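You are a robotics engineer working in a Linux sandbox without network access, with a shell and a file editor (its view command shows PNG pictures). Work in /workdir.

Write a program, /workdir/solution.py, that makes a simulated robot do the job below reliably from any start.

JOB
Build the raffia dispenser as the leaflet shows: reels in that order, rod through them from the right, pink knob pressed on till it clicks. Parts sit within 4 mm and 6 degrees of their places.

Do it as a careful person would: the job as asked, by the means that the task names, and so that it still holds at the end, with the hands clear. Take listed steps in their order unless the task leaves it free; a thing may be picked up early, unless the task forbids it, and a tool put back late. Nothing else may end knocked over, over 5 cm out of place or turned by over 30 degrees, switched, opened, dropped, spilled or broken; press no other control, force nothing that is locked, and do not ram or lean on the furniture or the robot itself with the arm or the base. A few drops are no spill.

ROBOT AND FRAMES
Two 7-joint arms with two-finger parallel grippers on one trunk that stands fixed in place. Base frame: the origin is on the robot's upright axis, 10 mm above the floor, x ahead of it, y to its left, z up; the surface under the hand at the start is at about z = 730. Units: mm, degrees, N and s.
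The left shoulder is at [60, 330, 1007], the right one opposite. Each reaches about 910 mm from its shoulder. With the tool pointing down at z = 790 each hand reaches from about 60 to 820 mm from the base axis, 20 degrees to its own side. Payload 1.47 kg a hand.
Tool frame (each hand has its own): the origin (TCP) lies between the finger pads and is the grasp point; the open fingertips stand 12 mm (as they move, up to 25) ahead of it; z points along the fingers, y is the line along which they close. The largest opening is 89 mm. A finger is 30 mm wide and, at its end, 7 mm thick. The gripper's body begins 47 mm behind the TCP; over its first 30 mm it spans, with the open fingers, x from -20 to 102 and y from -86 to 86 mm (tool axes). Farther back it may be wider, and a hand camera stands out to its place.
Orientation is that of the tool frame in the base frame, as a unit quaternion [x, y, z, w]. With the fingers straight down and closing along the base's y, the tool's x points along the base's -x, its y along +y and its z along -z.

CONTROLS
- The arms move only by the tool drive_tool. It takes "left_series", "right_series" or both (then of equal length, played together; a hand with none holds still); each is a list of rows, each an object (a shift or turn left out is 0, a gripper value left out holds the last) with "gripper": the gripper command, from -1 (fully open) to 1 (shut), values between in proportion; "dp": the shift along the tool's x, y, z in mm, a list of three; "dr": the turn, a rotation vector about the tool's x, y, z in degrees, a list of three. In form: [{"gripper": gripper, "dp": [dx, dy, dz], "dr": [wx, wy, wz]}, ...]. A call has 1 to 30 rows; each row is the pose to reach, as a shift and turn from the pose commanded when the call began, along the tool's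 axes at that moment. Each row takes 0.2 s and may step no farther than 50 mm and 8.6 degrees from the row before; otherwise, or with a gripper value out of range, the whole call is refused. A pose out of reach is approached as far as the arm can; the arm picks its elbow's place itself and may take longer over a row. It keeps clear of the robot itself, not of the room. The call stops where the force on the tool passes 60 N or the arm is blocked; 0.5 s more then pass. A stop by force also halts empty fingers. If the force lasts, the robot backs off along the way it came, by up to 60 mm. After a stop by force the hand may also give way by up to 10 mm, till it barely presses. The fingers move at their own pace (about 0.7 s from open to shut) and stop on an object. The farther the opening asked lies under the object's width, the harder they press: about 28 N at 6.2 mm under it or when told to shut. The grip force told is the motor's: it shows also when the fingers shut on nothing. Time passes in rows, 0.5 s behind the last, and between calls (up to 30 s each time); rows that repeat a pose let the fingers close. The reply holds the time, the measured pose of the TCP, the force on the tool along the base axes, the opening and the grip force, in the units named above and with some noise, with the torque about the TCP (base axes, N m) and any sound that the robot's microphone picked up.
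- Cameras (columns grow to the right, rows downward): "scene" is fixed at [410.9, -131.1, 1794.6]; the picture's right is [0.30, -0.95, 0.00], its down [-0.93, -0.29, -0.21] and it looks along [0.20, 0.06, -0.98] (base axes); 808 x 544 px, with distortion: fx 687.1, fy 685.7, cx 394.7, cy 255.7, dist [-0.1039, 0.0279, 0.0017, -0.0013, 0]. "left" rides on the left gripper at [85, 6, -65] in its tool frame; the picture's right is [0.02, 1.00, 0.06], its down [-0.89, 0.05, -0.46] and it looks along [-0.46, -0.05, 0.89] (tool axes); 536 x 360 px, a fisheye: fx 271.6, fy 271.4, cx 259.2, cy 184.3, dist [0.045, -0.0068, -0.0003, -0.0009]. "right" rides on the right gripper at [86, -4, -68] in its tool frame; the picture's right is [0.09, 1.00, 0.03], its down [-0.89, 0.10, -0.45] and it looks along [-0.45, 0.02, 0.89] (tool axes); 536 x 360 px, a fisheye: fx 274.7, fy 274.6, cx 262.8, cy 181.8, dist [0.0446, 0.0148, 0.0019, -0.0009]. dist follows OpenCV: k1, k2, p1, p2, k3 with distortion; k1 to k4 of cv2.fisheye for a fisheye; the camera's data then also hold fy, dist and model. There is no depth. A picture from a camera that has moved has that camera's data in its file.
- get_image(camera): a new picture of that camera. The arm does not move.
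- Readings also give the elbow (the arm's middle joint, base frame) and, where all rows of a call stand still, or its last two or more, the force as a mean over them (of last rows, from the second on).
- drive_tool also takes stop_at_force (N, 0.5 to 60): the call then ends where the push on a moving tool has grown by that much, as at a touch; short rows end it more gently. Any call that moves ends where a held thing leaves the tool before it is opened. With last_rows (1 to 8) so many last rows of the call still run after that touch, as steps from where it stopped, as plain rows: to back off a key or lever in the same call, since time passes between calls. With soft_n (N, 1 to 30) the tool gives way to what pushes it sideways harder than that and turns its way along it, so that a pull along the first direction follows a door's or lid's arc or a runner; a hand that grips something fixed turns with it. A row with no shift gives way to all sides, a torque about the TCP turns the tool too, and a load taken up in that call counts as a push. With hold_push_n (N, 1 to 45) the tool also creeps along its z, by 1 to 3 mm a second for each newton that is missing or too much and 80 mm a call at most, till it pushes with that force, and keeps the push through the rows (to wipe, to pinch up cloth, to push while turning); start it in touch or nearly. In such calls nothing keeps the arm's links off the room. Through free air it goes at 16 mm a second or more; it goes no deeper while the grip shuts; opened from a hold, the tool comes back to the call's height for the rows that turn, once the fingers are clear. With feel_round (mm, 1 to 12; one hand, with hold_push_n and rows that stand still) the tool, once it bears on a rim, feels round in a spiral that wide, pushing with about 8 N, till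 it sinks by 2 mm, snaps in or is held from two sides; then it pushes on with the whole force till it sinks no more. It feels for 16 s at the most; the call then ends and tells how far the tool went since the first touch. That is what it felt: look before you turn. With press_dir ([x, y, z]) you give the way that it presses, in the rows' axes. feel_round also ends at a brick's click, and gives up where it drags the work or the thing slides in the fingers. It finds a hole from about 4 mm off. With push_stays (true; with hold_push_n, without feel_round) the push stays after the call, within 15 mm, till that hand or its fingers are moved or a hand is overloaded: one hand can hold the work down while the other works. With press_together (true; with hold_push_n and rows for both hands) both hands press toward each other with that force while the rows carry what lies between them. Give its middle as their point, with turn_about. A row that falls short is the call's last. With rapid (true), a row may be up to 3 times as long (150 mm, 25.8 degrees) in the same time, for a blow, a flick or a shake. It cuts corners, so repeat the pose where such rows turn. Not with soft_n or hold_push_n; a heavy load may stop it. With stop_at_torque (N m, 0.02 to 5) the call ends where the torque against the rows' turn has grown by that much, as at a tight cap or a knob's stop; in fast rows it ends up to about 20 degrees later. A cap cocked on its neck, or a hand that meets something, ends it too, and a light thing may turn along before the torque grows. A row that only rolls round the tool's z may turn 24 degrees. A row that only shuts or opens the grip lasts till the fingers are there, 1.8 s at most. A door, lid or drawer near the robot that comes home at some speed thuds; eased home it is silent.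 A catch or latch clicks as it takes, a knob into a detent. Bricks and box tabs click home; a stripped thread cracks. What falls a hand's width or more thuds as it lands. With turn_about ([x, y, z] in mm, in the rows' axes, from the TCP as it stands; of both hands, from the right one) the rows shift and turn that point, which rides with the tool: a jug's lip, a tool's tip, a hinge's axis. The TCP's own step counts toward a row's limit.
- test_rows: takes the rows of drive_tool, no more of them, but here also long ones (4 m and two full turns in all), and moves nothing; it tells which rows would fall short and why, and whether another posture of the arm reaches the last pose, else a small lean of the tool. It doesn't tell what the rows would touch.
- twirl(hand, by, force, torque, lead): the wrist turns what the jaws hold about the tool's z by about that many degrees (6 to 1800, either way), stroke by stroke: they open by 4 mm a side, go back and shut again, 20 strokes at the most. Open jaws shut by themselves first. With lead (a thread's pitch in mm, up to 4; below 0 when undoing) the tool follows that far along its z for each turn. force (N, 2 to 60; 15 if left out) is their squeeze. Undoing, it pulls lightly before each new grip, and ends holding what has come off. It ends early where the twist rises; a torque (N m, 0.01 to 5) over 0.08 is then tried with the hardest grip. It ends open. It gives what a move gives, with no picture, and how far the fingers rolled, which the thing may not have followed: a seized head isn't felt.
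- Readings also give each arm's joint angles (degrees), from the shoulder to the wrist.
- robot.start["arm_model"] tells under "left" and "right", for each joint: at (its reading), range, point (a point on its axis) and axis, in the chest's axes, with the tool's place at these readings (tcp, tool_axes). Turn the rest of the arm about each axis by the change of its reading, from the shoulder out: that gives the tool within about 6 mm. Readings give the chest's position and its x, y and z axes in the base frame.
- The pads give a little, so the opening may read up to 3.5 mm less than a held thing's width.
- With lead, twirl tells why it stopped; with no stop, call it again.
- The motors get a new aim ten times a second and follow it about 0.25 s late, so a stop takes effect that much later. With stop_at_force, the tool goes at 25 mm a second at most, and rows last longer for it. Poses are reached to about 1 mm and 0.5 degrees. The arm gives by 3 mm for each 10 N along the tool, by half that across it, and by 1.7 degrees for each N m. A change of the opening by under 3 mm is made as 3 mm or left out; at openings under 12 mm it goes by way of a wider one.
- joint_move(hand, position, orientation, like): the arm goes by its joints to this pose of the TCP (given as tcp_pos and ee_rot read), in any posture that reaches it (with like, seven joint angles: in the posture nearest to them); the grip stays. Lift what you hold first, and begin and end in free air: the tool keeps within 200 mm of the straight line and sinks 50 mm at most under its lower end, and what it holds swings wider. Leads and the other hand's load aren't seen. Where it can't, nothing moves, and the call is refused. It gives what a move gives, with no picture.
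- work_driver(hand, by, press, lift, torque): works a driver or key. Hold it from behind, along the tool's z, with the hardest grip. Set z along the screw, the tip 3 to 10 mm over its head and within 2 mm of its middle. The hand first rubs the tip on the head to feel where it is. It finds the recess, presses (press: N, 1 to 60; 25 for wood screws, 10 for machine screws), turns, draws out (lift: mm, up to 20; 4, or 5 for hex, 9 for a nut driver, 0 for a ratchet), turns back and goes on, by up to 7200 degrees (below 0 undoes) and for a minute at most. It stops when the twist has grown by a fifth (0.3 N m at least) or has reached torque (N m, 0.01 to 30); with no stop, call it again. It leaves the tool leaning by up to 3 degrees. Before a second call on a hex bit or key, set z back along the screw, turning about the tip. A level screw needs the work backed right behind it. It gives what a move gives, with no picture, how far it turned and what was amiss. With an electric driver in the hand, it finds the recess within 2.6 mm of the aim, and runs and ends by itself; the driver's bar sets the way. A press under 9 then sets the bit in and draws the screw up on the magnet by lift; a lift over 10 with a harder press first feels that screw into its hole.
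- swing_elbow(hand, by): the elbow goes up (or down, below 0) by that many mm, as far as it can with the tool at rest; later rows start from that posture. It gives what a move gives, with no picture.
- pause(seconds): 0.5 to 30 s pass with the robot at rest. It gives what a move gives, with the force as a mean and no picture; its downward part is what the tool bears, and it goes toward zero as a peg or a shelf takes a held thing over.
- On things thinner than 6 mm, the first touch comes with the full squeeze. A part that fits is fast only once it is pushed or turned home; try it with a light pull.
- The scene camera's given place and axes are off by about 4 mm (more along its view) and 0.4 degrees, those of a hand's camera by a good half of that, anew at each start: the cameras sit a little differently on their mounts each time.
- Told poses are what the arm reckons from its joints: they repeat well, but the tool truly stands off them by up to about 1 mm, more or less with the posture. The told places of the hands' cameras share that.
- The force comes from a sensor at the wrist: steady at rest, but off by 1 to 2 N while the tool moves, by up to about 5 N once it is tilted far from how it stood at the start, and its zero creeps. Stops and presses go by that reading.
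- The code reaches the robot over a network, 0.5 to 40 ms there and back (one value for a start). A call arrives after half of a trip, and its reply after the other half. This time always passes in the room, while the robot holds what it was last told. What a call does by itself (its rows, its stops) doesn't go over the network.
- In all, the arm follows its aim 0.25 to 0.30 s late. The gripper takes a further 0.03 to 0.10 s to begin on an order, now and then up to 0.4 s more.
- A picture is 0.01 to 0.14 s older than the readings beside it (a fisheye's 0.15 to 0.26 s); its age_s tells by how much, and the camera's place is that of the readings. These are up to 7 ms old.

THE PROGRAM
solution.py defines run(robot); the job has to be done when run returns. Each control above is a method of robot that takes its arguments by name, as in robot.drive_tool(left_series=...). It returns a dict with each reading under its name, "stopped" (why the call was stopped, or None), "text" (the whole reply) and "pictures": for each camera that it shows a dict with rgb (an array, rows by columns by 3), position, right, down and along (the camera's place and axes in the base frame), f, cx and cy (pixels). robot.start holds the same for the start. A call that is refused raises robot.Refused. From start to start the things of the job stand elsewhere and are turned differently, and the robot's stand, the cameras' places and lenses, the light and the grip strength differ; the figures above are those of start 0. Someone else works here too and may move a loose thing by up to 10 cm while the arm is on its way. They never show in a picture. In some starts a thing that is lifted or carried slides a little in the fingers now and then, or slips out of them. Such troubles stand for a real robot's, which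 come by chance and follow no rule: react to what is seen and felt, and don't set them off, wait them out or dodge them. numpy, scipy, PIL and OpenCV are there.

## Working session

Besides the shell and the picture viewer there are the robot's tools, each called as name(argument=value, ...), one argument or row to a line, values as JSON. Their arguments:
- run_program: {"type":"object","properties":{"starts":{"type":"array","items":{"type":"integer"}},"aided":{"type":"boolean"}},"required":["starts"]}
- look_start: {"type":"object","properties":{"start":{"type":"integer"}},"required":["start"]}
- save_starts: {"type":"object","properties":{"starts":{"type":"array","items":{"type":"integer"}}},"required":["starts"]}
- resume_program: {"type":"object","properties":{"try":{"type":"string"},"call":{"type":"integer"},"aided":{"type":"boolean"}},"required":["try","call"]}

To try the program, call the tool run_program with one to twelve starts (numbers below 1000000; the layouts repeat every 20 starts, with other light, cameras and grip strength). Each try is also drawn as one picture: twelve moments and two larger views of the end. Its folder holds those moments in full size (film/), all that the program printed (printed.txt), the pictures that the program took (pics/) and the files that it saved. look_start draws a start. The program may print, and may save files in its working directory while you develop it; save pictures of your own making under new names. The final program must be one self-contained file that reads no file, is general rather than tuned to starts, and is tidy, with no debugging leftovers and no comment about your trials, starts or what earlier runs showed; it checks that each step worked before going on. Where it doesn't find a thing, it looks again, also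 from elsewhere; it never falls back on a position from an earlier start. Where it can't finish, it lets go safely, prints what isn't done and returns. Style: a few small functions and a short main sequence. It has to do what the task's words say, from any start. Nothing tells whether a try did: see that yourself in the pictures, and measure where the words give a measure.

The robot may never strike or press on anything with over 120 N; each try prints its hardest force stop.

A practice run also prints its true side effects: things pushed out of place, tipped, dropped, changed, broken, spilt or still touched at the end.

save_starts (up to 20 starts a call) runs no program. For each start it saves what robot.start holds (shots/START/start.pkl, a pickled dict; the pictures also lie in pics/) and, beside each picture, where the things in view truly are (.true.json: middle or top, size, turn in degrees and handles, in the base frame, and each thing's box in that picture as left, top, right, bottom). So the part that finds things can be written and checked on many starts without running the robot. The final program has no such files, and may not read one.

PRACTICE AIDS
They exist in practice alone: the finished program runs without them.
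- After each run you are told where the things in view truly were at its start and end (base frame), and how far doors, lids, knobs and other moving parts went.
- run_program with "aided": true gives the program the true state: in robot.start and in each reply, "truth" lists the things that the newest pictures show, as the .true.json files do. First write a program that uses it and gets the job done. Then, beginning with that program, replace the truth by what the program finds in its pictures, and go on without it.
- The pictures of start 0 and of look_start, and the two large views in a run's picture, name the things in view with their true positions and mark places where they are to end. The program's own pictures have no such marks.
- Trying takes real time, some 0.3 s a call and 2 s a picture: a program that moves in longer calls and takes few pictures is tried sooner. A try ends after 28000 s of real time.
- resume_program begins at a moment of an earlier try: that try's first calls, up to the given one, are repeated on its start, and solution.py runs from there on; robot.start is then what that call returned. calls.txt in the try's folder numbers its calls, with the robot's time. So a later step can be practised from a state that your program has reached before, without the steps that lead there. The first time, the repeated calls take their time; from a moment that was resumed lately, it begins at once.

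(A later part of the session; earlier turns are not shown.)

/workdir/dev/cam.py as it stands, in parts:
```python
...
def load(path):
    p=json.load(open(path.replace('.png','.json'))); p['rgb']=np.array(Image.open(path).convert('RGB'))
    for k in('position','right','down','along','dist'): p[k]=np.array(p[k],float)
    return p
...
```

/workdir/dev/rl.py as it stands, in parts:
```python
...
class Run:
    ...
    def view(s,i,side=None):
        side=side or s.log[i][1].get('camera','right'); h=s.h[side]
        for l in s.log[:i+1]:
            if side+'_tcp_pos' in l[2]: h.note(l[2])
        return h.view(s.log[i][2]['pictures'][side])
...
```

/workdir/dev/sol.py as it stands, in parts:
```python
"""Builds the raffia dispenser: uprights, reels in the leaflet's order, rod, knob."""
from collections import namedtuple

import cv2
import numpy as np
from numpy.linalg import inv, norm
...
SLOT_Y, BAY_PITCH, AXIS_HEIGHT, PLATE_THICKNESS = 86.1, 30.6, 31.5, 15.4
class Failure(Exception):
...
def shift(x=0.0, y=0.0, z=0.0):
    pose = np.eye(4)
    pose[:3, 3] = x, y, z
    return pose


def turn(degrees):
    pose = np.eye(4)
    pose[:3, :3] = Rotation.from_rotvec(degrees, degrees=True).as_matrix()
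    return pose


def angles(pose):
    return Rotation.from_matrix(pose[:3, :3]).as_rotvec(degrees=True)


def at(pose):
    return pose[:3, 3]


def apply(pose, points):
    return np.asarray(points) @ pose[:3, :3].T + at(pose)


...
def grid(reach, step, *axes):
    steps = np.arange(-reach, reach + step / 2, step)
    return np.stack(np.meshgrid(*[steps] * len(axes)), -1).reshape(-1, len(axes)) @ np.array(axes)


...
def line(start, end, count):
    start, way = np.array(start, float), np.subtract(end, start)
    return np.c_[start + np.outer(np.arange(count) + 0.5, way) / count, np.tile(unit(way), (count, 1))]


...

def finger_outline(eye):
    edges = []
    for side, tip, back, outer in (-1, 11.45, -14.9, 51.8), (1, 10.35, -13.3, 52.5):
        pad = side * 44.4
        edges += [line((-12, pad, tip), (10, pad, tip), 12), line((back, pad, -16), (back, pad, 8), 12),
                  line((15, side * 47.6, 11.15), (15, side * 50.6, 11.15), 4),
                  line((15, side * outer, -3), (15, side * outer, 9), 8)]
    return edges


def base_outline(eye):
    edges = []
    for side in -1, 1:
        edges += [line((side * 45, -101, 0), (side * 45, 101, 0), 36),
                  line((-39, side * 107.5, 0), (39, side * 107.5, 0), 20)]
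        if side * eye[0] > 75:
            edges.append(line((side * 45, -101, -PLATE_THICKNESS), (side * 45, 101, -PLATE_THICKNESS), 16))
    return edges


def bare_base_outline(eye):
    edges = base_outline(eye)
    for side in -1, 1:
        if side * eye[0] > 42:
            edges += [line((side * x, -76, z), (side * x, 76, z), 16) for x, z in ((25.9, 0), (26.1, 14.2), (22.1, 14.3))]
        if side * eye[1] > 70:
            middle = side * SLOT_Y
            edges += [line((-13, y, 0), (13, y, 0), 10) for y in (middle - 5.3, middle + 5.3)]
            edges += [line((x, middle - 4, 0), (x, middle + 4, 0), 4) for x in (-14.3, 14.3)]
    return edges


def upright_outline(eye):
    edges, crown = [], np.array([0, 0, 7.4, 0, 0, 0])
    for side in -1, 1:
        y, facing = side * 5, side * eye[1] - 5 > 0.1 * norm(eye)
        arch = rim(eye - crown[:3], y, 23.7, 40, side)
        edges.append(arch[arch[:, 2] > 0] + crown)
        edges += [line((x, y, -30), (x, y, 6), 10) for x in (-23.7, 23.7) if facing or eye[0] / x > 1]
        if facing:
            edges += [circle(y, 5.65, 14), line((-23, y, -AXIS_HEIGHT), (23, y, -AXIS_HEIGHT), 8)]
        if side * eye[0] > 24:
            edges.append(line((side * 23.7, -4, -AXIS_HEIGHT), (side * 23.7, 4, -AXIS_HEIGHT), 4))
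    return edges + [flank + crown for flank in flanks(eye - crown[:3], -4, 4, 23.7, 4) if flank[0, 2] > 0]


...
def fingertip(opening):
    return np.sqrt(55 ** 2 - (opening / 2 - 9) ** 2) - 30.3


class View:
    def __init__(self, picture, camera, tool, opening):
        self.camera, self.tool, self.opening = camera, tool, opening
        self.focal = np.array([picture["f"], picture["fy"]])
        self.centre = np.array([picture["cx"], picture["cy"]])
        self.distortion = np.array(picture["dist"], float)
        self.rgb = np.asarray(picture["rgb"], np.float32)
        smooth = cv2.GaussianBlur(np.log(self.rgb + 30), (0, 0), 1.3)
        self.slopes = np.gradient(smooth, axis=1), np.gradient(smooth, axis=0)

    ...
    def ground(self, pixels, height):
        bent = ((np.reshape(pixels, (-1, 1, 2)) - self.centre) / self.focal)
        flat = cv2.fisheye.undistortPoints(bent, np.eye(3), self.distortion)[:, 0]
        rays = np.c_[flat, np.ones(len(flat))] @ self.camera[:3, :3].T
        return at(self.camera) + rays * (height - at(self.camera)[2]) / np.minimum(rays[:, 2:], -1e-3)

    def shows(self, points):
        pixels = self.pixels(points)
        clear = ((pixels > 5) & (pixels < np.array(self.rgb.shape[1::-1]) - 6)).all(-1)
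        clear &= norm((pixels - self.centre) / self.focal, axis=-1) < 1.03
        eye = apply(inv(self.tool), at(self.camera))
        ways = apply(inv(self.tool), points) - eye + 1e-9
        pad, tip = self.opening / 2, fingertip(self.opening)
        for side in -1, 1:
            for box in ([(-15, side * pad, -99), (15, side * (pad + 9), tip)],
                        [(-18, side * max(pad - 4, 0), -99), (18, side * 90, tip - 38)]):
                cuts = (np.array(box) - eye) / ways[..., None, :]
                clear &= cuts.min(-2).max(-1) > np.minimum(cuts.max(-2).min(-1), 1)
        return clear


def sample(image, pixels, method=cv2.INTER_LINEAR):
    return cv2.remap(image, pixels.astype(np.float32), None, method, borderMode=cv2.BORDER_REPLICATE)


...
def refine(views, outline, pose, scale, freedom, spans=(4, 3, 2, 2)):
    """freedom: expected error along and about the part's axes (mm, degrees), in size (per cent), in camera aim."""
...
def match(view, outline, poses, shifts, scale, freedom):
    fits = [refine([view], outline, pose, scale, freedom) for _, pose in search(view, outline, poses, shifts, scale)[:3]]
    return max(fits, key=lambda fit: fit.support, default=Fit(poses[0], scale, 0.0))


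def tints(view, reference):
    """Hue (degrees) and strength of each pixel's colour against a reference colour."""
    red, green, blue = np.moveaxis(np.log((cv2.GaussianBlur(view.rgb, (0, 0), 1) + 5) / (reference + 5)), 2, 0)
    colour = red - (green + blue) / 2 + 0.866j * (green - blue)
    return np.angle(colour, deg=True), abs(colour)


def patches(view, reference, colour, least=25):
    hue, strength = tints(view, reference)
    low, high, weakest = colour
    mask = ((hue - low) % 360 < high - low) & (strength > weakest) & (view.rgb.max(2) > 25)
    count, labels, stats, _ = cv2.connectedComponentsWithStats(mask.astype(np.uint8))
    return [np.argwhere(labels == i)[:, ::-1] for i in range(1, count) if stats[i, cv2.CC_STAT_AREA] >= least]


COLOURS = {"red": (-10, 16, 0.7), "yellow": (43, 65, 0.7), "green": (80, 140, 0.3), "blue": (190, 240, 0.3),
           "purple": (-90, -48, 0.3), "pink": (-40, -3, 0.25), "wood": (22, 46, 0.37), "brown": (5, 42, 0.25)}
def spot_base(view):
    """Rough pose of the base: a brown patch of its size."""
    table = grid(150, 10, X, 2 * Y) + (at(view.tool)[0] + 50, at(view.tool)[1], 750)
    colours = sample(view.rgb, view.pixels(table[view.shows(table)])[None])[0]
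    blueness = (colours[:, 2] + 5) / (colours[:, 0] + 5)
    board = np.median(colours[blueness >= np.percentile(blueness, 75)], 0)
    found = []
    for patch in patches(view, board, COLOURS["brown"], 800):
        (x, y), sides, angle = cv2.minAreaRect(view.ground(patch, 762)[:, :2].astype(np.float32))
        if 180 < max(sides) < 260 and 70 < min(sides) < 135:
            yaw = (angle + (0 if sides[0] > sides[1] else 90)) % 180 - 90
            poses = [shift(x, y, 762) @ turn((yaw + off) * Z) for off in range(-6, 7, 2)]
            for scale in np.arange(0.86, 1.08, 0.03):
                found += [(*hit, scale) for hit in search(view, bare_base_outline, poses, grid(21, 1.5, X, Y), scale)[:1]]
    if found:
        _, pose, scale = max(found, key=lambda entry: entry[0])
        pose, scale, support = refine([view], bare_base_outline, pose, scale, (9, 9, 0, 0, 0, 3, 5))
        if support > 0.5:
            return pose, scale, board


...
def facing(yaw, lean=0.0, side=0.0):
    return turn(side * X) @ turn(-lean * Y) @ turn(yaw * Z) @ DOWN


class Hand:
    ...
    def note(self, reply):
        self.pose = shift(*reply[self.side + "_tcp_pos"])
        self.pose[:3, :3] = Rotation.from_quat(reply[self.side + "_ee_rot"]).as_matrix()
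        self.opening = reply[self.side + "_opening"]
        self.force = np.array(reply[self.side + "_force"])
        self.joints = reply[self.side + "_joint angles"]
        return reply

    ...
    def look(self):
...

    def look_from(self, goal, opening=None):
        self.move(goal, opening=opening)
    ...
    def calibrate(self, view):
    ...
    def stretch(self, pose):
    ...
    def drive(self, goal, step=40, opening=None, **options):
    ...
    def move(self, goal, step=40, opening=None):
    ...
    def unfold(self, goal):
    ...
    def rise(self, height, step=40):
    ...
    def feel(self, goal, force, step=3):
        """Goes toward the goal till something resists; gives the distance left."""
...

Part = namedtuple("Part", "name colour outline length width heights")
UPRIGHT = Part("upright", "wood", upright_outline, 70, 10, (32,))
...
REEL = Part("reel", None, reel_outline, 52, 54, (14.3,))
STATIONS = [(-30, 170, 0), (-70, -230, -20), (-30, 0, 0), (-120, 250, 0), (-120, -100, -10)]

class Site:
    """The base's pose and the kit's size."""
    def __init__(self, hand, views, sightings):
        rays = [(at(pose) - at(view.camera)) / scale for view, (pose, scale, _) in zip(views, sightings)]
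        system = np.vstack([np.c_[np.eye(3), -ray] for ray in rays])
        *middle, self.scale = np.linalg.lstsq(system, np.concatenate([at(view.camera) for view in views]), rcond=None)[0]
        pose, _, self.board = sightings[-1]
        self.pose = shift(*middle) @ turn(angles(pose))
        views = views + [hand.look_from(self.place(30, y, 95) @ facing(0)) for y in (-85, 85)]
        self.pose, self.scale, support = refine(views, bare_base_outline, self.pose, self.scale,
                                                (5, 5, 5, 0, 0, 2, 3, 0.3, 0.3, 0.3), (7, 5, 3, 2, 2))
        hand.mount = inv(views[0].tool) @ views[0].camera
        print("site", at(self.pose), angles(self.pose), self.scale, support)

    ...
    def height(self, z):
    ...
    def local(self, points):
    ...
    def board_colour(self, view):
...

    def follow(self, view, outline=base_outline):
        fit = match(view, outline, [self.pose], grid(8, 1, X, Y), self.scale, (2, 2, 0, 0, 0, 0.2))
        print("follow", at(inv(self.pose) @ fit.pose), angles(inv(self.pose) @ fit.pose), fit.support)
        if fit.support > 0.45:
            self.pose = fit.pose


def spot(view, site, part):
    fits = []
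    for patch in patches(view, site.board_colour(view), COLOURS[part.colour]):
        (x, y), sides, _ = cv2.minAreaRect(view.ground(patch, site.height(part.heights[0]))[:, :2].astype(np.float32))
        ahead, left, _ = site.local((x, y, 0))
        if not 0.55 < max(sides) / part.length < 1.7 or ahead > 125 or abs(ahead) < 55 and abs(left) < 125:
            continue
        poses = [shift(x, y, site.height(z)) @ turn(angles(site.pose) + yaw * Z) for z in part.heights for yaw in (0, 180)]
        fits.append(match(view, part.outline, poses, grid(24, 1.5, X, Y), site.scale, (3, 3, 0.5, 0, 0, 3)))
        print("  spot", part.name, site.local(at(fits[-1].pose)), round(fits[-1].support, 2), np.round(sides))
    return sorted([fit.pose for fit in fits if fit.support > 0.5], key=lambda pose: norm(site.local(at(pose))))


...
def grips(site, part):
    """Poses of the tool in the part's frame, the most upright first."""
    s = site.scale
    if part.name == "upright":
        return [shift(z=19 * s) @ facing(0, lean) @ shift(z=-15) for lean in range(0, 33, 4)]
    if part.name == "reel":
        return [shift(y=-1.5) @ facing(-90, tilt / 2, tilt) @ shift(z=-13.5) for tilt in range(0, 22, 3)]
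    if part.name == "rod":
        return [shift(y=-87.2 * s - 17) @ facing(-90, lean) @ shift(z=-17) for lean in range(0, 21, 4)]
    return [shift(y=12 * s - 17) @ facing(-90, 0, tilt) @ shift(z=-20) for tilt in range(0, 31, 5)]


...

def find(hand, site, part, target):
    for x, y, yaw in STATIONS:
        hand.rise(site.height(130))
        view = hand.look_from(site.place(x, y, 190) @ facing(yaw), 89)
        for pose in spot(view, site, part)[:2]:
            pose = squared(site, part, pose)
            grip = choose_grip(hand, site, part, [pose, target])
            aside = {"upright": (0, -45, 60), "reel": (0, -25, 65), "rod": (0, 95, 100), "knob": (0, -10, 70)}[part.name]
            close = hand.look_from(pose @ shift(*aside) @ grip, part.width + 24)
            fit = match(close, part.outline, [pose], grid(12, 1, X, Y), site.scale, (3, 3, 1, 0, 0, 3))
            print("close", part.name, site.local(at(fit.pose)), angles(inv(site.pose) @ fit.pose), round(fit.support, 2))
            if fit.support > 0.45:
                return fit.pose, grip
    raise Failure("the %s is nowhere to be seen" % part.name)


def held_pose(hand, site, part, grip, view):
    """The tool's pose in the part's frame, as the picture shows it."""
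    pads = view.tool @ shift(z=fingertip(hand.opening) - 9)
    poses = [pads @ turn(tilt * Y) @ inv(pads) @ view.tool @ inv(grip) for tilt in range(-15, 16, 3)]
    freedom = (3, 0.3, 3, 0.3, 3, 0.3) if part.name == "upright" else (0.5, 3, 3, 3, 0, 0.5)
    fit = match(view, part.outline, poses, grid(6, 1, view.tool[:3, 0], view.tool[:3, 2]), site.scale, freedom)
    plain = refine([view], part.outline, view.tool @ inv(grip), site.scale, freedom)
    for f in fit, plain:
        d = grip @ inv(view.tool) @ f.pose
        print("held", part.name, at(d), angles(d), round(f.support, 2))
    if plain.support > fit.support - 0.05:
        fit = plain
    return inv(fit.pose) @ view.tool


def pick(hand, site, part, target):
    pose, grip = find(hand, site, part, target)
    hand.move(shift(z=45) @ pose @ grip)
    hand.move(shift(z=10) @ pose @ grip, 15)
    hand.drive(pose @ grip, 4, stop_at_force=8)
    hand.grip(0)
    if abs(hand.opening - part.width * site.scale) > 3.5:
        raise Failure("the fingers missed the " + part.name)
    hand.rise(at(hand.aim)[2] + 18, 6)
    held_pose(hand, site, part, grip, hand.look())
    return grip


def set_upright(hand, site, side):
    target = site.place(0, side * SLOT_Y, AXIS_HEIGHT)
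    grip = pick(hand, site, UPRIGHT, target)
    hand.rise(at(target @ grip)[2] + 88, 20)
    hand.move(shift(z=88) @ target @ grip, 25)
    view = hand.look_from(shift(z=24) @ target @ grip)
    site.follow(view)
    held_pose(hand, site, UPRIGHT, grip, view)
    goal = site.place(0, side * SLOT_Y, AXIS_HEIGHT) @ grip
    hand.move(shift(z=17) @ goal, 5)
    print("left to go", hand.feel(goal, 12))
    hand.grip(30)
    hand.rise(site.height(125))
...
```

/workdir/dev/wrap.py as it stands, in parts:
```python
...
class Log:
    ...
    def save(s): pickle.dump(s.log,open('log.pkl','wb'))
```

View /workdir/dev/a.png

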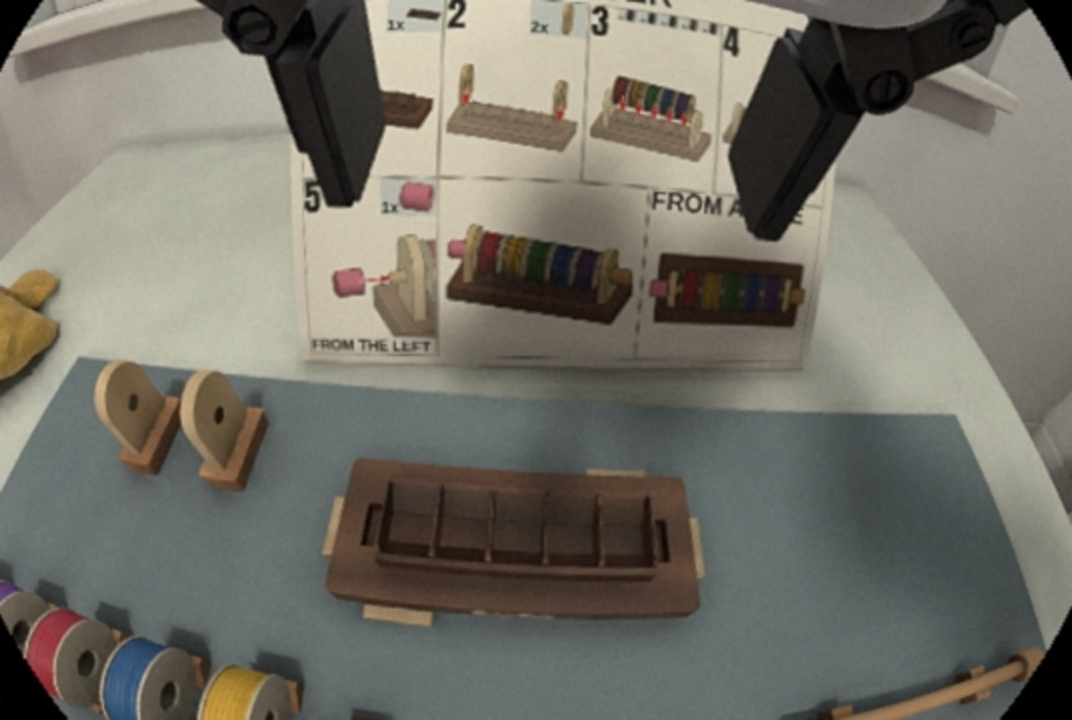

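```bash
cd /workdir/dev && cat > t2.py <<'E'
from rl import *
r=Run(8)
v=r.view(4)
ref=spot_base(v)[2]; print(ref)
h,s=tints(v,ref)
for name,pts in dict(big=[(456,250),(472,250),(489,250),(514,254),(539,258),(563,262),(587,266),(610,268),(622,276)],above=[(659,288),(674,290),(690,291),(711,292),(732,293),(753,294),(772,295),(787,295),(797,296)]).items():
    for x,y in pts:
        u,w=535-x//2,359-y//2
        print(name,v.rgb[w,u],round(h[w,u]),round(s[w,u],2))
E
python3 t2.py; python3 -c "
import pickle
l=pickle.load(open('/workdir/runs/008_start2/log.pkl','rb'))
print(l[82][2]['text']); print(l[4][2]['truth'][0]); print(l[83][2].keys())
for i,x in enumerate(l):
    if 'heard' in x[2]['text'] or 'sound' in x[2]['text']: print(i,[t for t in x[2]['text'].split('\n') if 'heard' in t or 'sound' in t],[k for k in x[2] if k not in l[3][2]])
"
```

```text
[ 94.12 104.07 102.68]
big [154.  93.  96.] -4 0.56
big [114.  97.  65.] 34 0.53
big [96. 39. 37.] 3 0.94
big [72. 55. 20.] 43 1.06
big [19. 30. 14.] 88 0.44
big [17. 21. 30.] -130 0.33
big [29. 19. 30.] -53 0.43
big [64. 51. 32.] 35 0.63
big [75. 51. 27.] 33 0.82
above [92. 51. 56.] -7 0.59
above [88. 71. 49.] 32 0.56
above [60. 21. 20.] 3 1.04
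above [65. 48. 16.] 44 1.1
above [19. 30. 14.] 86 0.48
above [18. 22. 34.] -129 0.37
above [33. 20. 33.] -51 0.48
above [91. 77. 52.] 34 0.55
above [80. 57. 30.] 33 0.78
clock: 114.0
left_tcp_pos: [320.0, 424.1, 1059.9]
left_ee_rot: [-0.26, 0.966, 0.0, -0.002]
left_force: [0.1, 0.0, -0.2]
left_torque: [0.0, 0.02, 0.0]
left_opening: 88.8
left_gripper_force: 0.0
left_joint angles: [-137.9, 56.5, 143.3, 133.4, -29.9, 96.3, -133.7]
left_elbow: [-83.0, 501.0, 1204.0]
right_tcp_pos: [498.1, -113.5, 822.3]
right_ee_rot: [0.664, 0.748, -0.005, 0.007]
right_force: [0.3, -0.4, 0.7]
right_torque: [0.06, 0.07, 0.0]
right_opening: 52.1
right_gripper_force: 27.9
right_joint angles: [-21.3, 23.9, 50.1, 121.9, -27.0, 45.8, -50.9]
right_elbow: [214.1, -347.1, 1261.0]
right joints allow a turn about the tool's z of: [240.0, -140.0]
chest position: [0.0, 0.1, 1006.9]
chest axes: [[1.0, 0.0, 0.0], [0.0, 1.0, 0.0], [0.0, 0.0, 1.0]]
stopped in row 14 (right hand): the force on the tool changed by as much as was asked; the commanded pose now lies on the row's line, as far along as the tool got
{'name': 'dispenser upright', 'centre': [526.0, 21.0, 787.0], 'size': [46.0, 10.0, 72.0], 'yaw': -173.0, 'tilt': 0, 'foot_top_z': [751.0, 823.0]}
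dict_keys(['stopped', 'text', 'clock', 'left_tcp_pos', 'left_ee_rot', 'left_force', 'left_mean force', 'left_torque', 'left_opening', 'left_gripper_force', 'left_joint angles', 'left_elbow', 'right_tcp_pos', 'right_ee_rot', 'right_force', 'right_mean force', 'right_torque', 'right_opening', 'right_gripper_force', 'right_joint angles', 'right_elbow', "right joints allow a turn about the tool's z of", 'chest position', 'chest axes', 'truth', 'pictures'])
```

```bash
cd /workdir && cp dev/sol.py dev/sol_v1.py && python3 - <<'E'
s=open('dev/sol.py').read()
def rep(a,b):
    global s
    assert s.count(a)==1,(s.count(a),a)
    s=s.replace(a,b)
def between(a,b,new):
    global s
    i=s.index(a); j=s.index(b,i) if b else len(s)
    s=s[:i]+new+s[j:]
between("def base_outline","def upright_outline",'''def base_outline(eye):
    edges = []
    for side in -1, 1:
        edges += [line((side * 45, -101, 0), (side * 45, 101, 0), 36),
                  line((-39, side * 107.5, 0), (39, side * 107.5, 0), 20)]
        if side * eye[0] > 75:
            edges.append(line((side * 45, -101, -PLATE_THICKNESS), (side * 45, 101, -PLATE_THICKNESS), 16))
        if side * eye[0] > 42:
            edges += [line((side * x, -76, z), (side * x, 76, z), 16) for x, z in ((25.9, 0), (26.1, 14.2), (22.1, 14.3))]
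        if side * eye[1] > 70:
            middle = side * SLOT_Y
            edges += [line((-13, y, 0), (13, y, 0), 10) for y in (middle - 5.3, middle + 5.3)]
            edges += [line((x, middle - 4, 0), (x, middle + 4, 0), 4) for x in (-14.3, 14.3)]
    return edges


def frame_outline(uprights, eye):
    """The silhouette of the base's plate, and the uprights that stand in it."""
    edges = []
    for side in -1, 1:
        z = -PLATE_THICKNESS * (side * eye[0] > 45)
        edges.append(line((side * 45, -101, z), (side * 45, 101, z), 36))
        z = -PLATE_THICKNESS * (side * eye[1] > 107.5)
        edges += [line((x * (24 if z else 0), side * 107.5, z), (x * 39, side * 107.5, z), 8) for x in (-1, 1)]
    edges = np.vstack(edges)
    edges = [edges[~hidden(eye, edges[:, :3], [(-29, -93, 0), (29, 93, 63)])]]
    for side in uprights:
        place = np.array([0, side * SLOT_Y, AXIS_HEIGHT, 0, 0, 0])
        upright = np.vstack(upright_outline(eye - place[:3])) + place
        edges.append(upright[~hidden(eye, upright[:, :3], [(-27, -77, 0), (27, 77, 55)])])
    return edges


''')
s=s.replace("bare_base_outline","base_outline")
rep("def finger_outline",'''def hidden(eye, points, box):
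    cuts = (np.array(box) - eye) / (points - eye + 1e-9)[..., None, :]
    return cuts.min(-2).max(-1).clip(0) < cuts.max(-2).min(-1).clip(max=1)


def finger_outline''')
between("        eye = apply(inv(self.tool), at(self.camera))","def sample",'''        for pose, box in self.obstacles:
            clear &= ~hidden(apply(inv(pose), at(self.camera)), apply(inv(pose), points), box)
        return clear


''')
rep('''        self.camera, self.tool, self.opening = camera, tool, opening
''','''        self.camera, self.tool = camera, tool
        pad, tip = opening / 2, fingertip(opening)
        self.obstacles = [(tool @ turn(yaw * Z), box) for yaw in (0, 180) for box in (
            [(-15, pad, -99), (15, pad + 9, tip)], [(-18, max(pad - 4, 0), -99), (18, 90, tip - 38)])]
''')
between("def tints","COLOURS =",'''def tints(view, reference):
    """Each pixel's colour against a reference colour, as a complex number: hue is its angle, strength its size."""
    red, green, blue = np.moveaxis(np.log((cv2.GaussianBlur(view.rgb, (0, 0), 1) + 5) / (reference + 5)), 2, 0)
    return red - (green + blue) / 2 + 0.866j * (green - blue)


def patches(view, reference, colour, least=25):
    tint, (low, high, weakest) = tints(view, reference), COLOURS[colour]
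    mask = ((np.angle(tint, deg=True) - low) % 360 < high - low) & (abs(tint) > weakest) & (view.rgb.max(2) > 18)
    count, labels, stats, _ = cv2.connectedComponentsWithStats(mask.astype(np.uint8))
    return [np.argwhere(labels == i)[:, ::-1] for i in range(1, count) if stats[i, cv2.CC_STAT_AREA] >= least]


INKS = {"red": 1.0 + 0.05j, "yellow": 0.8 + 0.8j, "green": 0.5j, "blue": -0.27 - 0.3j, "purple": 0.28 - 0.4j}
''')
rep('COLOURS["brown"]','"brown"'); rep('COLOURS[part.colour]','part.colour')
rep("from collections import namedtuple\n","from collections import namedtuple\nfrom functools import partial\nfrom itertools import permutations, product\n")
between("    def follow","def spot(",'''    def follow(self, view, height=0.0):
        outline = partial(frame_outline, self.uprights)
        fit = refine([view], outline, self.pose, self.scale, (1, 1, height, 0, 0, 0.1), (3, 2, 2))
        wide = match(view, outline, [self.pose], grid(8, 1, X, Y), self.scale, (1, 1, height, 0, 0, 0.1))
        for f in fit, wide:
            print("follow", at(inv(self.pose) @ f.pose), angles(inv(self.pose) @ f.pose), f.support)
        if fit.support > 0.45:
            self.pose = fit.pose


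def colour_rows(view, site):
    """Each way to read five reels in a row behind the board, from left to right, with its misfit."""
    board = site.board_colour(view)
    tint = tints(view, board)
    greens, blues = ([patch.mean(0) for patch in patches(view, board, colour, 12)] for colour in ("green", "blue"))
    for green, blue, order in product(greens, blues, permutations(INKS)):
        pitch = (blue - green) / (order.index("blue") - order.index("green"))
        spots = np.round(green + np.outer(np.arange(5) - order.index("green"), pitch))
        if 6 < norm(pitch) < 40 and (spots >= 0).all() and (spots < tint.shape[::-1]).all():
            ahead, left, _ = site.local(view.ground(spots, site.height(0))).T
            if ahead.min() > 115 and left[0] > left[-1]:
                columns, rows = spots.astype(int).T
                yield abs(tint[rows, columns] - [INKS[name] for name in order]).mean(), order


''')
rep('''        pose, _, self.board = sightings[-1]
        self.pose = shift(*middle) @ turn(angles(pose))
''','''        self.pose, self.uprights = shift(*middle) @ turn(angles(sightings[-1][0])), []
''')
rep('''    return [shift(y=12 * s - 17) @ facing(-90, 0, tilt) @ shift(z=-20) for tilt in range(0, 31, 5)]''',
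'''    return [shift(y=12 * s - 21) @ facing(90) @ shift(z=-20.5)]''')
rep('"knob": (0, -10, 70)','"knob": (0, 35, 70)')
rep('''def find(hand, site, part, target):
    for x, y, yaw in STATIONS:
''','''def find(hand, site, part, target):
    for x, y, yaw in {"rod": STATIONS[1:], "knob": [(-125, 110, 90)]}.get(part.name, STATIONS):
''')
between("def held_pose",None,'''def held_pose(hand, site, part, grip, view):
    """The tool's pose in the part's frame, as the picture shows it."""
    pads = view.tool @ shift(z=fingertip(hand.opening) - 9)
    poses = [pads @ turn(tilt * Y) @ inv(pads) @ view.tool @ inv(grip) for tilt in range(-15, 16, 3)]
    freedom = (3, 0.3, 3, 0.3, 3, 0.3) if part.name == "upright" else (0.5, 3, 3, 3, 0, 0.5)
    fit = match(view, part.outline, poses, grid(6, 1, view.tool[:3, 0], view.tool[:3, 2]), site.scale, freedom)
    plain = refine([view], part.outline, view.tool @ inv(grip), site.scale, freedom, (3, 2, 2))
    for f in fit, plain:
        d = grip @ inv(view.tool) @ f.pose
        print("held", part.name, at(d), angles(d), round(f.support, 2))
    if plain.support > fit.support - 0.05:
        fit = plain
    view.obstacles.append((fit.pose, np.multiply(part.box, site.scale)))
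    return inv(fit.pose) @ view.tool


def pick(hand, site, part, target):
    pose, grip = find(hand, site, part, target)
    hand.move(shift(z=45) @ pose @ grip)
    hand.move(shift(z=10) @ pose @ grip, 15)
    hand.drive(pose @ grip, 4, stop_at_force=8)
    hand.grip(0)
    if abs(hand.opening - part.width * site.scale) > 3.5:
        raise Failure("the fingers missed the " + part.name)
    held_pose(hand, site, part, grip, hand.look())
    hand.rise(at(hand.aim)[2] + 18, 6)
    return grip


def set_upright(hand, site, side):
    target = site.place(0, side * SLOT_Y, AXIS_HEIGHT)
    grip = pick(hand, site, UPRIGHT, target)
    hand.rise(at(target @ grip)[2] + 88, 20)
    hand.move(shift(z=88) @ target @ grip, 25)
    view = hand.look_from(shift(z=40) @ target @ grip)
    held_pose(hand, site, UPRIGHT, grip, view)
    site.follow(view)
    goal = site.place(0, side * SLOT_Y, AXIS_HEIGHT) @ grip
    hand.move(shift(z=20) @ goal, 8)
    left = hand.feel(goal, 12)
    print("left to go", left)
    if left > 3:
        raise Failure("stuck")
    hand.grip(30)
    hand.rise(site.height(130))
    site.uprights.append(side)


def set_reel(hand, site, colour, bay):
    part = REEL._replace(colour=colour)
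    target = site.place(0, (2 - bay) * BAY_PITCH, AXIS_HEIGHT)
    grip = pick(hand, site, part, target)
    hand.rise(at(target @ grip)[2] + 70, 20)
    hand.move(shift(z=70) @ target @ grip, 25)
    view = hand.look()
    held_pose(hand, site, part, grip, view)
    site.follow(view)
    goal = site.place(0, (2 - bay) * BAY_PITCH, AXIS_HEIGHT) @ grip
    hand.move(shift(z=60) @ goal, 5)
    left = hand.feel(goal, 7, 4)
    print("left to go", left)
    if left > 3:
        raise Failure("stuck")
    hand.grip(66)
    hand.rise(site.height(130))


def thread_rod(hand, site):
    target = site.place(0, 87.2 - SLOT_Y - 5, AXIS_HEIGHT)
    before = target @ shift(y=-215 * site.scale)
    grip = pick(hand, site, ROD, before)
    hand.rise(at(target @ grip)[2] + 5, 10)
    hand.move(shift(z=5) @ before @ grip, 20)
    view = hand.look()
    held_pose(hand, site, ROD, grip, view)
    hand.move(target @ shift(y=-203 * site.scale) @ grip, 5)
    for y in -170, -85, -3:
        left = hand.feel(target @ shift(y=y * site.scale) @ grip, 4, 4)
        print("left to go", left)
        hand.look()
        if left > 3:
            raise Failure("rod stuck")
    hand.grip(45)
    hand.rise(site.height(130))


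def press_knob(right, left, site):
    right.move(site.place(-60, -260, 150) @ facing(0), opening=0)
    target = site.place(0, SLOT_Y + 5 + 11.75 + 1, AXIS_HEIGHT) @ turn(180 * Z)
    grip = pick(left, site, KNOB, target)
    roll = min((turn(lean * Y) for lean in range(0, 31, 5)),
               key=lambda roll: max(625, left.stretch(shift(z=40) @ target @ roll @ grip)))
    left.rise(site.height(130))
    left.move(shift(z=80) @ target @ shift(y=-60) @ roll @ grip, 25)
    view = left.look_from(shift(z=55) @ target @ shift(y=10) @ roll @ grip)
    held_pose(left, site, KNOB, grip, view)
    head = site.place(0, -SLOT_Y - 5 - 23.1, AXIS_HEIGHT)
    site.follow(view, 1)
    target = site.place(0, SLOT_Y + 5 + 11.75 + 1, AXIS_HEIGHT) @ turn(180 * Z) @ roll
    left.move(shift(z=55) @ target @ shift(y=-24) @ grip)
    left.move(target @ shift(y=-24) @ grip, 15)
    left.look()
    back = min((head @ shift(y=-7) @ facing(0, lean) @ shift(z=-17) for lean in range(0, 31, 5)),
               key=lambda pose: max(625, right.stretch(shift(z=60) @ pose)))
    along = site.pose[:3, 1]
    right.move(shift(*(70 * Z - 12 * along)) @ back)
    right.move(shift(*-12 * along) @ back, 15)
    right.look()
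    print("head", right.feel(shift(*-2 * along) @ back, 2, 2))
    print("knob", left.feel(target @ grip, 3, 2))
    home = right.aim
    for _ in range(30):
        push = max(left.force @ along, 0)
        goals = shift(*(0.15 * push + 0.4) * along) @ home, shift(*-0.8 * along) @ left.aim
        reply = left.robot.drive_tool(right_series=right.rows(goals[0], 5), left_series=left.rows(goals[1], 5))
        right.note(reply), left.note(reply)
        right.aim, left.aim = goals
        print("press", right.force @ along, left.force @ along, (at(right.pose) - at(back)) @ along,
              (at(left.pose) - at(target @ grip)) @ along)
        if "click" in reply["text"] or push > 45:
            break
    left.look(), right.look()
    push = max(left.force @ along, 0)
    goals = shift(*-(0.15 * push + 1) * along) @ right.aim, shift(*0.15 * push * along) @ left.aim
    reply = left.robot.drive_tool(right_series=right.rows(goals[0], 50), left_series=left.rows(goals[1], 50))
    right.note(reply), left.note(reply)
    right.aim, left.aim = goals
    left.grip(45)
    left.move(shift(*15 * along) @ left.aim)
    right.move(shift(*-15 * along) @ right.aim)
    left.rise(site.height(130)), right.rise(site.height(130))
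    left.move(site.place(-100, 400, 220) @ facing(200))


def survey(robot):
    right, left = Hand(robot, "right"), Hand(robot, "left")
    first = right.view(robot.start["pictures"]["right"])
    right.calibrate(first)
    left.calibrate(left.view(robot.start["pictures"]["left"]))
    rough = spot_base(first)[0]
    left.unfold(shift(320, at(rough)[1] + 600, 1060) @ facing(30))
    right.unfold(rough @ shift(0, 0, 230) @ facing(0, 15))
    views = [right.look(), right.look_from(rough @ shift(10, 0, 110) @ facing(0))]
    site = Site(right, views, [spot_base(view) for view in views])
    print(sorted(colour_rows(views[0], site))[:5])
    return right, left, site, min(colour_rows(views[0], site))[1]


def run(robot):
    right, left, site, order = survey(robot)
    for side in -1, 1:
        set_upright(right, site, side)
    for bay, colour in enumerate(order):
        set_reel(right, site, colour, bay)
    robot.keep("reels", right, left, site)
    thread_rod(right, site)
    robot.keep("rod", right, left, site)
    press_knob(right, left, site)
    return right, left, site
''')
between("Part = namedtuple","STATIONS",'''Part = namedtuple("Part", "name colour outline length width heights box")
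UPRIGHT = Part("upright", "wood", upright_outline, 70, 10, (32,), [(-25, -7, -46), (25, 7, 32)])
ROD = Part("rod", "wood", rod_outline, 221, 22, (4.7,), [(-7, -112, -7), (7, 112, 7)])
KNOB = Part("knob", "pink", knob_outline, 26, 22, (-0.8,), [(-12, -13, -12), (12, 13, 12)])
REEL = Part("reel", None, reel_outline, 52, 54, (14.3,), [(-28, -14, -28), (28, 14, 28)])
''')
rep("if fit.support > 0.5], key","if fit.support > (0.55 if part.name == \"upright\" else 0.4)], key")
open('dev/sol.py','w').write(s)
E
cat >> dev/wrap.py <<'E'
    def keep(s,name,R,L,site):
        print('KEEP',name,s.n); pickle.dump((R.mount,R.told_mount,R.shoulder,L.mount,L.told_mount,L.shoulder,site),open(name+'.pkl','wb'))
def restore(robot,path):
    import sol
    d=pickle.load(open(path,'rb')); hs=[]
    for side,(m,t,sh) in ('right',d[:3]),('left',d[3:6]):
        h=sol.Hand.__new__(sol.Hand); h.robot=robot; h.side=side; h.outward=1 if side=='left' else -1
        h.note(robot.pause(seconds=.5)); h.aim=h.pose; h.mount,h.told_mount,h.shoulder=m,t,sh; hs.append(h)
    return hs[0],hs[1],d[6]
E
cat > solution.py <<'E'
import sys,pickle; sys.path.insert(0,'/workdir/dev')
import sol
from sol import *
from wrap import Log,restore
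def run(robot):
    robot=Log(robot)
    try:
        R,L,site=sol.run(robot)
        R.look_from(site.place(10,0,130)@facing(0),89)
        R.look_from(site.place(10,100,110)@facing(0))
        R.look_from(site.place(10,-100,110)@facing(0))
    except Failure as e: print('FAIL',e)
    finally: robot.save()
E
python3 -c "import sys; sys.path.insert(0,'dev'); import wrap, sol"
```

```text
(no output)
```

run_program(
  starts=[2],
  aided=true,
)

```text
start 2: the program ran to its end; ended at 361 s after 275 calls; force stops 0; side effects: none; picture: runs/009_start2/film.png
truly, at the start (base frame, mm): dispenser upright middle [526.0, 21.0, 787.0], turned -173.0 degrees; dispenser upright middle [518.0, 93.0, 787.0], turned -173.0 degrees; red raffia reel middle [357.0, 50.0, 776.0], turned -54.0 degrees; yellow raffia reel middle [371.0, -65.0, 776.0], turned -55.0 degrees; green raffia reel middle [344.0, 165.0, 776.0], turned -53.0 degrees; blue raffia reel middle [364.0, -7.0, 776.0], turned -54.0 degrees; purple raffia reel middle [351.0, 108.0, 776.0], turned -53.0 degrees; dispenser rod middle [414.0, -442.0, 766.0], turned -38.0 degrees; end knob middle [377.0, -120.0, 761.0], turned -85.0 degrees; dispenser base middle [505.0, -176.0, 765.0], turned -83.0 degrees; raffia dispenser project board middle [467.0, -180.0, 751.0], turned -83.0 degrees; raffia dispenser leaflet middle [749.0, -176.0, 871.0], turned -80.0 degrees; yellow t-shirt middle [543.0, 389.0, 773.0], its own corners (two of the hem, then the upper outer ends) [[486.0, 357.0, 739.0], [531.0, 410.0, 739.0], [649.0, 390.0, 739.0], [572.0, 353.0, 739.0]], the middle of its top edge [561.0, 369.0, 815.0], 17% lying open
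truly, at the end (base frame, mm): dispenser upright middle [517.0, -259.0, 787.0], turned -173.0 degrees; dispenser upright middle [498.0, -95.0, 787.0], turned -173.0 degrees; red raffia reel middle [501.0, -119.0, 791.0], turned 3.0 degrees; yellow raffia reel middle [504.0, -148.0, 791.0], turned -168.0 degrees; green raffia reel middle [507.0, -178.0, 791.0], turned -169.0 degrees; blue raffia reel middle [511.0, -206.0, 791.0], turned -170.0 degrees; purple raffia reel middle [514.0, -235.0, 791.0], turned 6.0 degrees; dispenser rod middle [508.0, -181.0, 791.0], turned 6.0 degrees; end knob middle [496.0, -77.0, 791.0], turned 8.0 degrees; dispenser base middle [507.0, -177.0, 765.0], turned -83.0 degrees; raffia dispenser project board middle [467.0, -180.0, 751.0], turned -83.0 degrees; raffia dispenser leaflet middle [749.0, -176.0, 871.0], turned -80.0 degrees; yellow t-shirt middle [543.0, 389.0, 773.0], its own corners (two of the hem, then the upper outer ends) [[486.0, 357.0, 739.0], [531.0, 410.0, 739.0], [649.0, 390.0, 739.0], [572.0, 353.0, 739.0]], the middle of its top edge [561.0, 369.0, 815.0], 17% lying open
2 -2.7976515777132946
  #251 drive t337.6 l [497.1,-69.3,811.9] F[-4.8,18.6,3.0] o21.1 g27.4 j[-94,-52,122,93,47,64,113] r [522.2,-302.3,808.2] F[1.2,-14.1,1.0] o0.0 g20.7 j[-70,65,86,123,-71,74,-137] 
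press -14.144136167772034 19.0305122909828 -10.880066810429032 -3.504520983743244
  #252 drive t338.3 l [497.2,-69.8,811.8] F[-5.2,18.9,3.1] o21.1 g27.9 j[-94,-52,122,93,47,64,113] r [522.2,-302.4,808.2] F[1.1,-14.4,1.0] o0.0 g20.2 j[-70,65,86,123,-71,74,-137] 
press -14.430548041639058 19.374786715360152 -10.979394938418695 -4.01273413379379
  #253 drive t339.1 l [497.3,-70.1,811.8] F[-5.3,19.2,3.1] o21.1 g27.9 j[-94,-52,122,92,47,64,113] r [522.1,-302.5,808.1] F[2.2,-15.0,0.8] o0.0 g19.8 j[-70,65,86,124,-71,74,-136] 
press -15.153814420699975 19.68434360943131 -11.067150556306343 -4.322291027864947
  #254 drive t339.9 l [497.4,-73.7,810.9] F[-3.6,15.8,1.0] o21.1 g27.7 j[-94,-52,122,92,47,64,113] r [522.1,-302.2,808.1] F[2.2,-14.6,0.8] o0.0 g19.9 j[-70,65,86,124,-71,74,-136] 
press -14.756501908741187 16.110454586046487 -10.769166172337242 -7.909676145596099
  #255 drive t340.6 l [497.4,-73.9,810.9] F[-2.7,16.2,0.5] o21.1 g27.8 j[-94,-52,122,92,47,64,113] r [522.2,-302.3,808.1] F[1.9,-13.4,0.9] o0.0 g19.9 j[-70,65,86,124,-71,74,-137] 
press -13.529846842558626 16.40361450708667 -10.880066810429032 -8.108332401575495
  #257 pic left
  #259 pic right
  #260 drive t344.5 l [496.8,-74.2,811.0] F[-1.8,11.2,-0.6] o21.1 g28.0 j[-94,-52,122,92,47,64,113] r [521.7,-303.2,808.3] F[1.9,-10.2,0.6] o0.0 g20.5 j[-71,65,86,124,-71,74,-137] 
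  #261 drive t345.7 l [495.7,-79.2,812.4] F[-1.4,5.7,0.6] o44.9 g0.1 j[-94,-52,123,92,48,64,113] 
  #262 drive t346.5 l [493.7,-67.1,812.7] F[-0.1,0.3,-0.2] o44.9 g0.0 j[-93,-50,122,95,48,62,111] 
  #263 drive t347.2 r [522.3,-312.3,808.4] F[0.1,-0.5,-0.4] o0.0 g19.6 j[-72,65,86,124,-71,74,-139] 
  #264 drive t348.2 l [492.9,-66.9,887.5] F[-0.5,0.1,-0.5] o44.9 g0.0 j[-91,-45,117,92,42,70,114] 
  #265 drive t349.3 r [522.1,-312.1,888.0] F[0.0,0.3,-0.2] o0.0 g20.5 j[-75,62,97,120,-62,81,-141] 
  #266 drive t352.5 l [366.8,196.7,974.7] F[-0.3,-0.1,-0.2] o44.9 g0.0 j[-22,-35,39,140,22,70,30] 
  #267 drive t353.9 r [516.6,-174.9,886.1] F[0.2,-0.2,-0.1] o88.8 g0.0 j[-54,58,93,116,-60,79,-127] 
  #269 pic right
  #270 drive t356.6 r [505.7,-78.6,867.3] F[0.6,-0.3,-0.4] o88.8 g0.0 j[-38,58,86,111,-61,77,-118] 
  #272 pic right
  #273 drive t359.7 r [526.5,-269.6,868.4] F[0.2,-0.2,-0.3] o88.8 g0.1 j[-68,61,93,120,-63,78,-137] 
  #275 pic right
```

```bash
cd /workdir; grep -v "^  #" runs/009_start2/printed.txt | cut -c1-400
```

```text
site [ 504.75 -175.71  761.22] [0.   0.   6.61] 0.9650517055518042 0.8241758241758241
[(np.float64(0.052112233745361926), ('red', 'yellow', 'green', 'blue', 'purple')), (np.float64(0.0963636260122129), ('red', 'yellow', 'green', 'blue', 'purple')), (np.float64(0.15957933360445986), ('yellow', 'green', 'blue', 'purple', 'red')), (np.float64(0.17357269154956173), ('purple', 'red', 'yellow', 'green', 'blue')), (np.float64(0.1870702313633778), ('yellow', 'green', 'blue', 'purple', 'red
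  spot upright [-124.85  140.72   32.04] 0.49 [48. 25.]
  spot upright [-144.11 -168.72   32.  ] 0.0 [17. 92.]
  spot upright [ 36.13 189.93  31.98] 0.77 [78. 24.]
  spot upright [ 44.42 274.77  31.91] 0.94 [89. 36.]
close upright [ 44.87 200.07  31.8 ] [0.   0.   0.09] 0.95
held upright [ 3.36 -0.07 -2.49] [-0.06  5.5   0.03] 0.94
held upright [ 1.57  0.11 -1.11] [-0.22  1.4   0.03] 0.9
held upright [-0.24  0.11 -4.36] [-0.14 -7.25 -0.08] 0.96
held upright [ 0.64  0.18 -0.14] [-0.17  0.81 -0.01] 0.9
follow [ 0.01 -0.06  0.  ] [0.   0.   0.02] 0.8545454545454545
follow [ 0.01 -0.06  0.  ] [0.   0.   0.02] 0.8545454545454545
left to go 0.7448598247264959
  spot upright [-124.31  137.9    32.02] 0.41 [48. 25.]
  spot upright [-144.92 -166.24   32.  ] 0.0 [17. 92.]
  spot upright [ 37.   188.16  31.93] 0.6 [55. 25.]
  spot upright [ 45.04 274.89  31.91] 0.88 [90. 36.]
close upright [ 41.07 184.7   32.06] [ 0.    0.   -5.28] 0.44
close upright [ 45.34 275.2   31.73] [0.   0.   0.05] 0.89
held upright [ 2.55 -0.01 -2.7 ] [0.04 5.27 0.  ] 0.97
held upright [ 0.98  0.15 -1.62] [-0.1   1.04  0.01] 1.0
held upright [ 0.74  0.2  -1.25] [-0.06  3.13 -0.02] 0.93
held upright [-0.52  0.28 -0.12] [-0.07  0.83 -0.06] 0.86
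follow [ 0.58 -0.19  0.  ] [0.   0.   0.06] 0.7070707070707071
follow [ 0.62 -0.22  0.  ] [0.   0.   0.06] 0.6767676767676768
left to go 0.747274669898109
  spot reel [-124.42  250.6    14.34] 0.57 [49. 24.]
close reel [-124.56  250.52   14.71] [ 0.   0.  -0.3] 0.64
held reel [ 0.14 -0.8  -1.12] [ 3.44  0.   -0.01] 0.57
held reel [ 0.16 -0.69 -0.93] [ 3.2  0.  -0. ] 0.57
held reel [ 0.22 -0.43 -0.61] [0.99 0.   0.03] 0.69
held reel [ 0.23 -0.36 -0.52] [0.91 0.   0.02] 0.68
follow [0.25 0.23 0.  ] [0.   0.   0.02] 0.8827586206896552
follow [0.25 0.23 0.  ] [0.   0.   0.02] 0.8827586206896552
left to go -0.21835449666012507
  spot reel [-125.49  130.24   14.43] 0.67 [49. 22.]
close reel [-124.64  130.75   14.87] [ 0.    0.   -0.24] 0.66
held reel [ 0.24 -1.08 -1.34] [2.68 0.   0.01] 0.57
held reel [ 0.24 -0.97 -1.17] [2.34 0.   0.01] 0.58
held reel [ 0.17 -0.9  -1.16] [ 0.79  0.   -0.03] 0.73
held reel [ 0.19 -0.71 -0.93] [ 0.53 -0.   -0.02] 0.73
follow [-0.08  0.05  0.  ] [0. 0. 0.] 0.8914728682170543
follow [-0.08  0.05  0.  ] [0. 0. 0.] 0.8914728682170543
left to go 0.18207571835185316
  spot reel [-124.74  369.55   14.25] 0.63 [49. 30.]
close reel [-124.29  370.58   15.04] [ 0.    0.   -0.08] 0.53
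held reel [ 0.12 -0.3  -1.97] [ 1.26  0.   -0.04] 0.76
held reel [ 0.19  0.07 -1.46] [ 0.79 -0.   -0.03] 0.68
held reel [ 0.17 -0.24 -1.81] [ 1.6   0.   -0.02] 0.66
held reel [ 0.2   0.   -1.49] [ 1.28 -0.   -0.04] 0.64
follow [ 0.04 -0.    0.  ] [ 0.    0.   -0.02] 0.8522727272727273
follow [ 0.04 -0.    0.  ] [ 0.    0.   -0.02] 0.8522727272727273
left to go 0.08194495942652626
  spot reel [-125.72  189.21   14.28] 0.52 [51. 22.]
close reel [-124.66  190.46   14.69] [ 0.    0.   -0.18] 0.62
held reel [ 0.27 -0.6  -0.44] [ 0.78 -0.    0.08] 0.68
held reel [ 0.29 -0.52 -0.36] [0.67 0.   0.07] 0.7
held reel [ 0.23 -0.66 -0.53] [ 1.03 -0.    0.02] 0.72
held reel [ 0.23 -0.59 -0.46] [0.89 0.   0.03] 0.7
follow [0.34 0.31 0.  ] [ 0.    0.   -0.03] 0.8617021276595744
follow [0.34 0.31 0.  ] [ 0.    0.   -0.03] 0.8617021276595744
left to go -0.21680145067420686
  spot reel [-125.64  310.38   14.39] 0.45 [50. 28.]
close reel [-124.76  310.28   15.  ] [ 0.    0.   -0.41] 0.55
held reel [ 0.24 -0.55 -0.79] [ 0.67 -0.    0.02] 0.7
held reel [ 0.24 -0.48 -0.71] [0.58 0.   0.02] 0.7
held reel [ 0.22 -0.58 -0.85] [ 0.73 -0.    0.05] 0.65
held reel [ 0.23 -0.54 -0.8 ] [ 0.69 -0.    0.05] 0.65
follow [ 0.2 -0.   0. ] [ 0.    0.   -0.02] 0.90625
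follow [5.01 7.37 0.  ] [0.   0.   0.01] 0.45901639344262296
left to go -0.5178504205996066
KEEP reels 166
  spot rod [-126.44 -262.5     4.56] 0.94 [ 20. 216.]
close rod [-125.79 -262.34    4.36] [ 0.    0.   -0.19] 0.93
held rod [ 0.78 -1.96  0.01] [ 1.02  0.   -0.41] 0.88
held rod [ 0.82 -1.06  0.77] [ 0.91  0.   -0.34] 0.88
held rod [ 0.58 -2.11 -0.42] [ 0.88 -0.   -0.24] 0.91
held rod [ 0.63 -1.49  0.15] [ 0.82 -0.   -0.21] 0.91
left to go -3.3721595457754043
left to go -3.0978332278061615
left to go -3.252551241685215
KEEP rod 195
  spot knob [-124.16   71.18   -0.8 ] 0.75 [23. 26.]
close knob [-124.67   70.1    -0.46] [0.   0.   0.54] 0.65
held knob [-0.17  4.26 -1.48] [4.33 0.   0.02] 0.64
held knob [-0.14  3.78 -1.1 ] [ 4.16 -0.    0.01] 0.64
held knob [-0.36  2.95  0.93] [ 8.    0.   -0.02] 0.73
held knob [-0.47  1.11  1.95] [ 2.96 -0.   -0.04] 0.4
follow [0.48 0.11 0.54] [0.   0.   0.01] 0.6
follow [0.48 0.02 0.44] [0. 0. 0.] 0.6
head 2.200889969658672
knob 5.813015644295885
press -1.9981350698960005 1.7464407263351782 -6.412224635136919 5.202614043484255
press -3.213217625976495 3.037706390201235 -6.0910952309636786 5.267224641167758
press -3.8323314141188085 3.656820178343549 -6.488407742922499 4.8351945989027705
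press -3.954804562312639 3.656820178343549 -6.599308381014232 4.151470213076954
press -4.46301771236319 4.264361456383797 -6.996620892973053 3.731012680914036
press -5.56719963035192 5.26921524638283 -7.516406553125675 3.111898892771722
press -5.578772140453987 5.68967277854575 -8.013047193074158 2.8254870189047043
press -5.765855886331313 5.678100268443683 -8.013047193074158 2.726158890915006
press -6.904755334626245 6.805427206636548 -8.632160981216431 1.9614269343747293
press -6.782282186432414 6.793854696534481 -8.632160981216431 1.9614269343747293
press -9.253912876072762 9.152661163838813 -9.151946641369053 1.4069237439159112
press -9.043684109991304 9.439073037705834 -9.151946641369053 1.4069237439159112
press -9.242340365970696 10.409209297398666 -9.262847279460843 1.2198399980385846
press -9.387958534368662 11.587650738928705 -9.461503535440224 0.9748937016509167
press -9.65122538803155 12.312840702233878 -9.461503535440224 0.8871380837632953
press -10.755407306020281 13.463312660630875 -10.057472303378427 0.41364246401894444
press -11.187437348285268 14.79412031773204 -10.15680043136809 0.3027418259271697
press -12.859618551079139 15.676500959537242 -10.092189833684623 0.1918411878354157
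press -12.642641737824517 15.909874745822837 -10.313991109868143 -0.3096239150419831
press -12.929053611691542 15.911798330067091 -10.150052384194957 -0.4089520430316741
press -13.460411781946226 16.535736581138313 -10.360281150276409 -0.764798977511096
press -13.559739909935923 17.231033477066187 -10.47118178836814 -1.0512108513781278
press -13.571312420037989 17.972620413402332 -10.57050991635786 -1.4600958734389755
press -13.846151783802945 18.312070374850784 -10.66983804434758 -2.2894384276627417
press -13.922334891588509 18.820283524901335 -10.780738682439312 -2.7976515777132946
press -14.144136167772034 19.0305122909828 -10.880066810429032 -3.504520983743244
press -14.430548041639058 19.374786715360152 -10.979394938418695 -4.01273413379379
press -15.153814420699975 19.68434360943131 -11.067150556306343 -4.322291027864947
press -14.756501908741187 16.110454586046487 -10.769166172337242 -7.909676145596099
press -13.529846842558626 16.40361450708667 -10.880066810429032 -8.108332401575495
```

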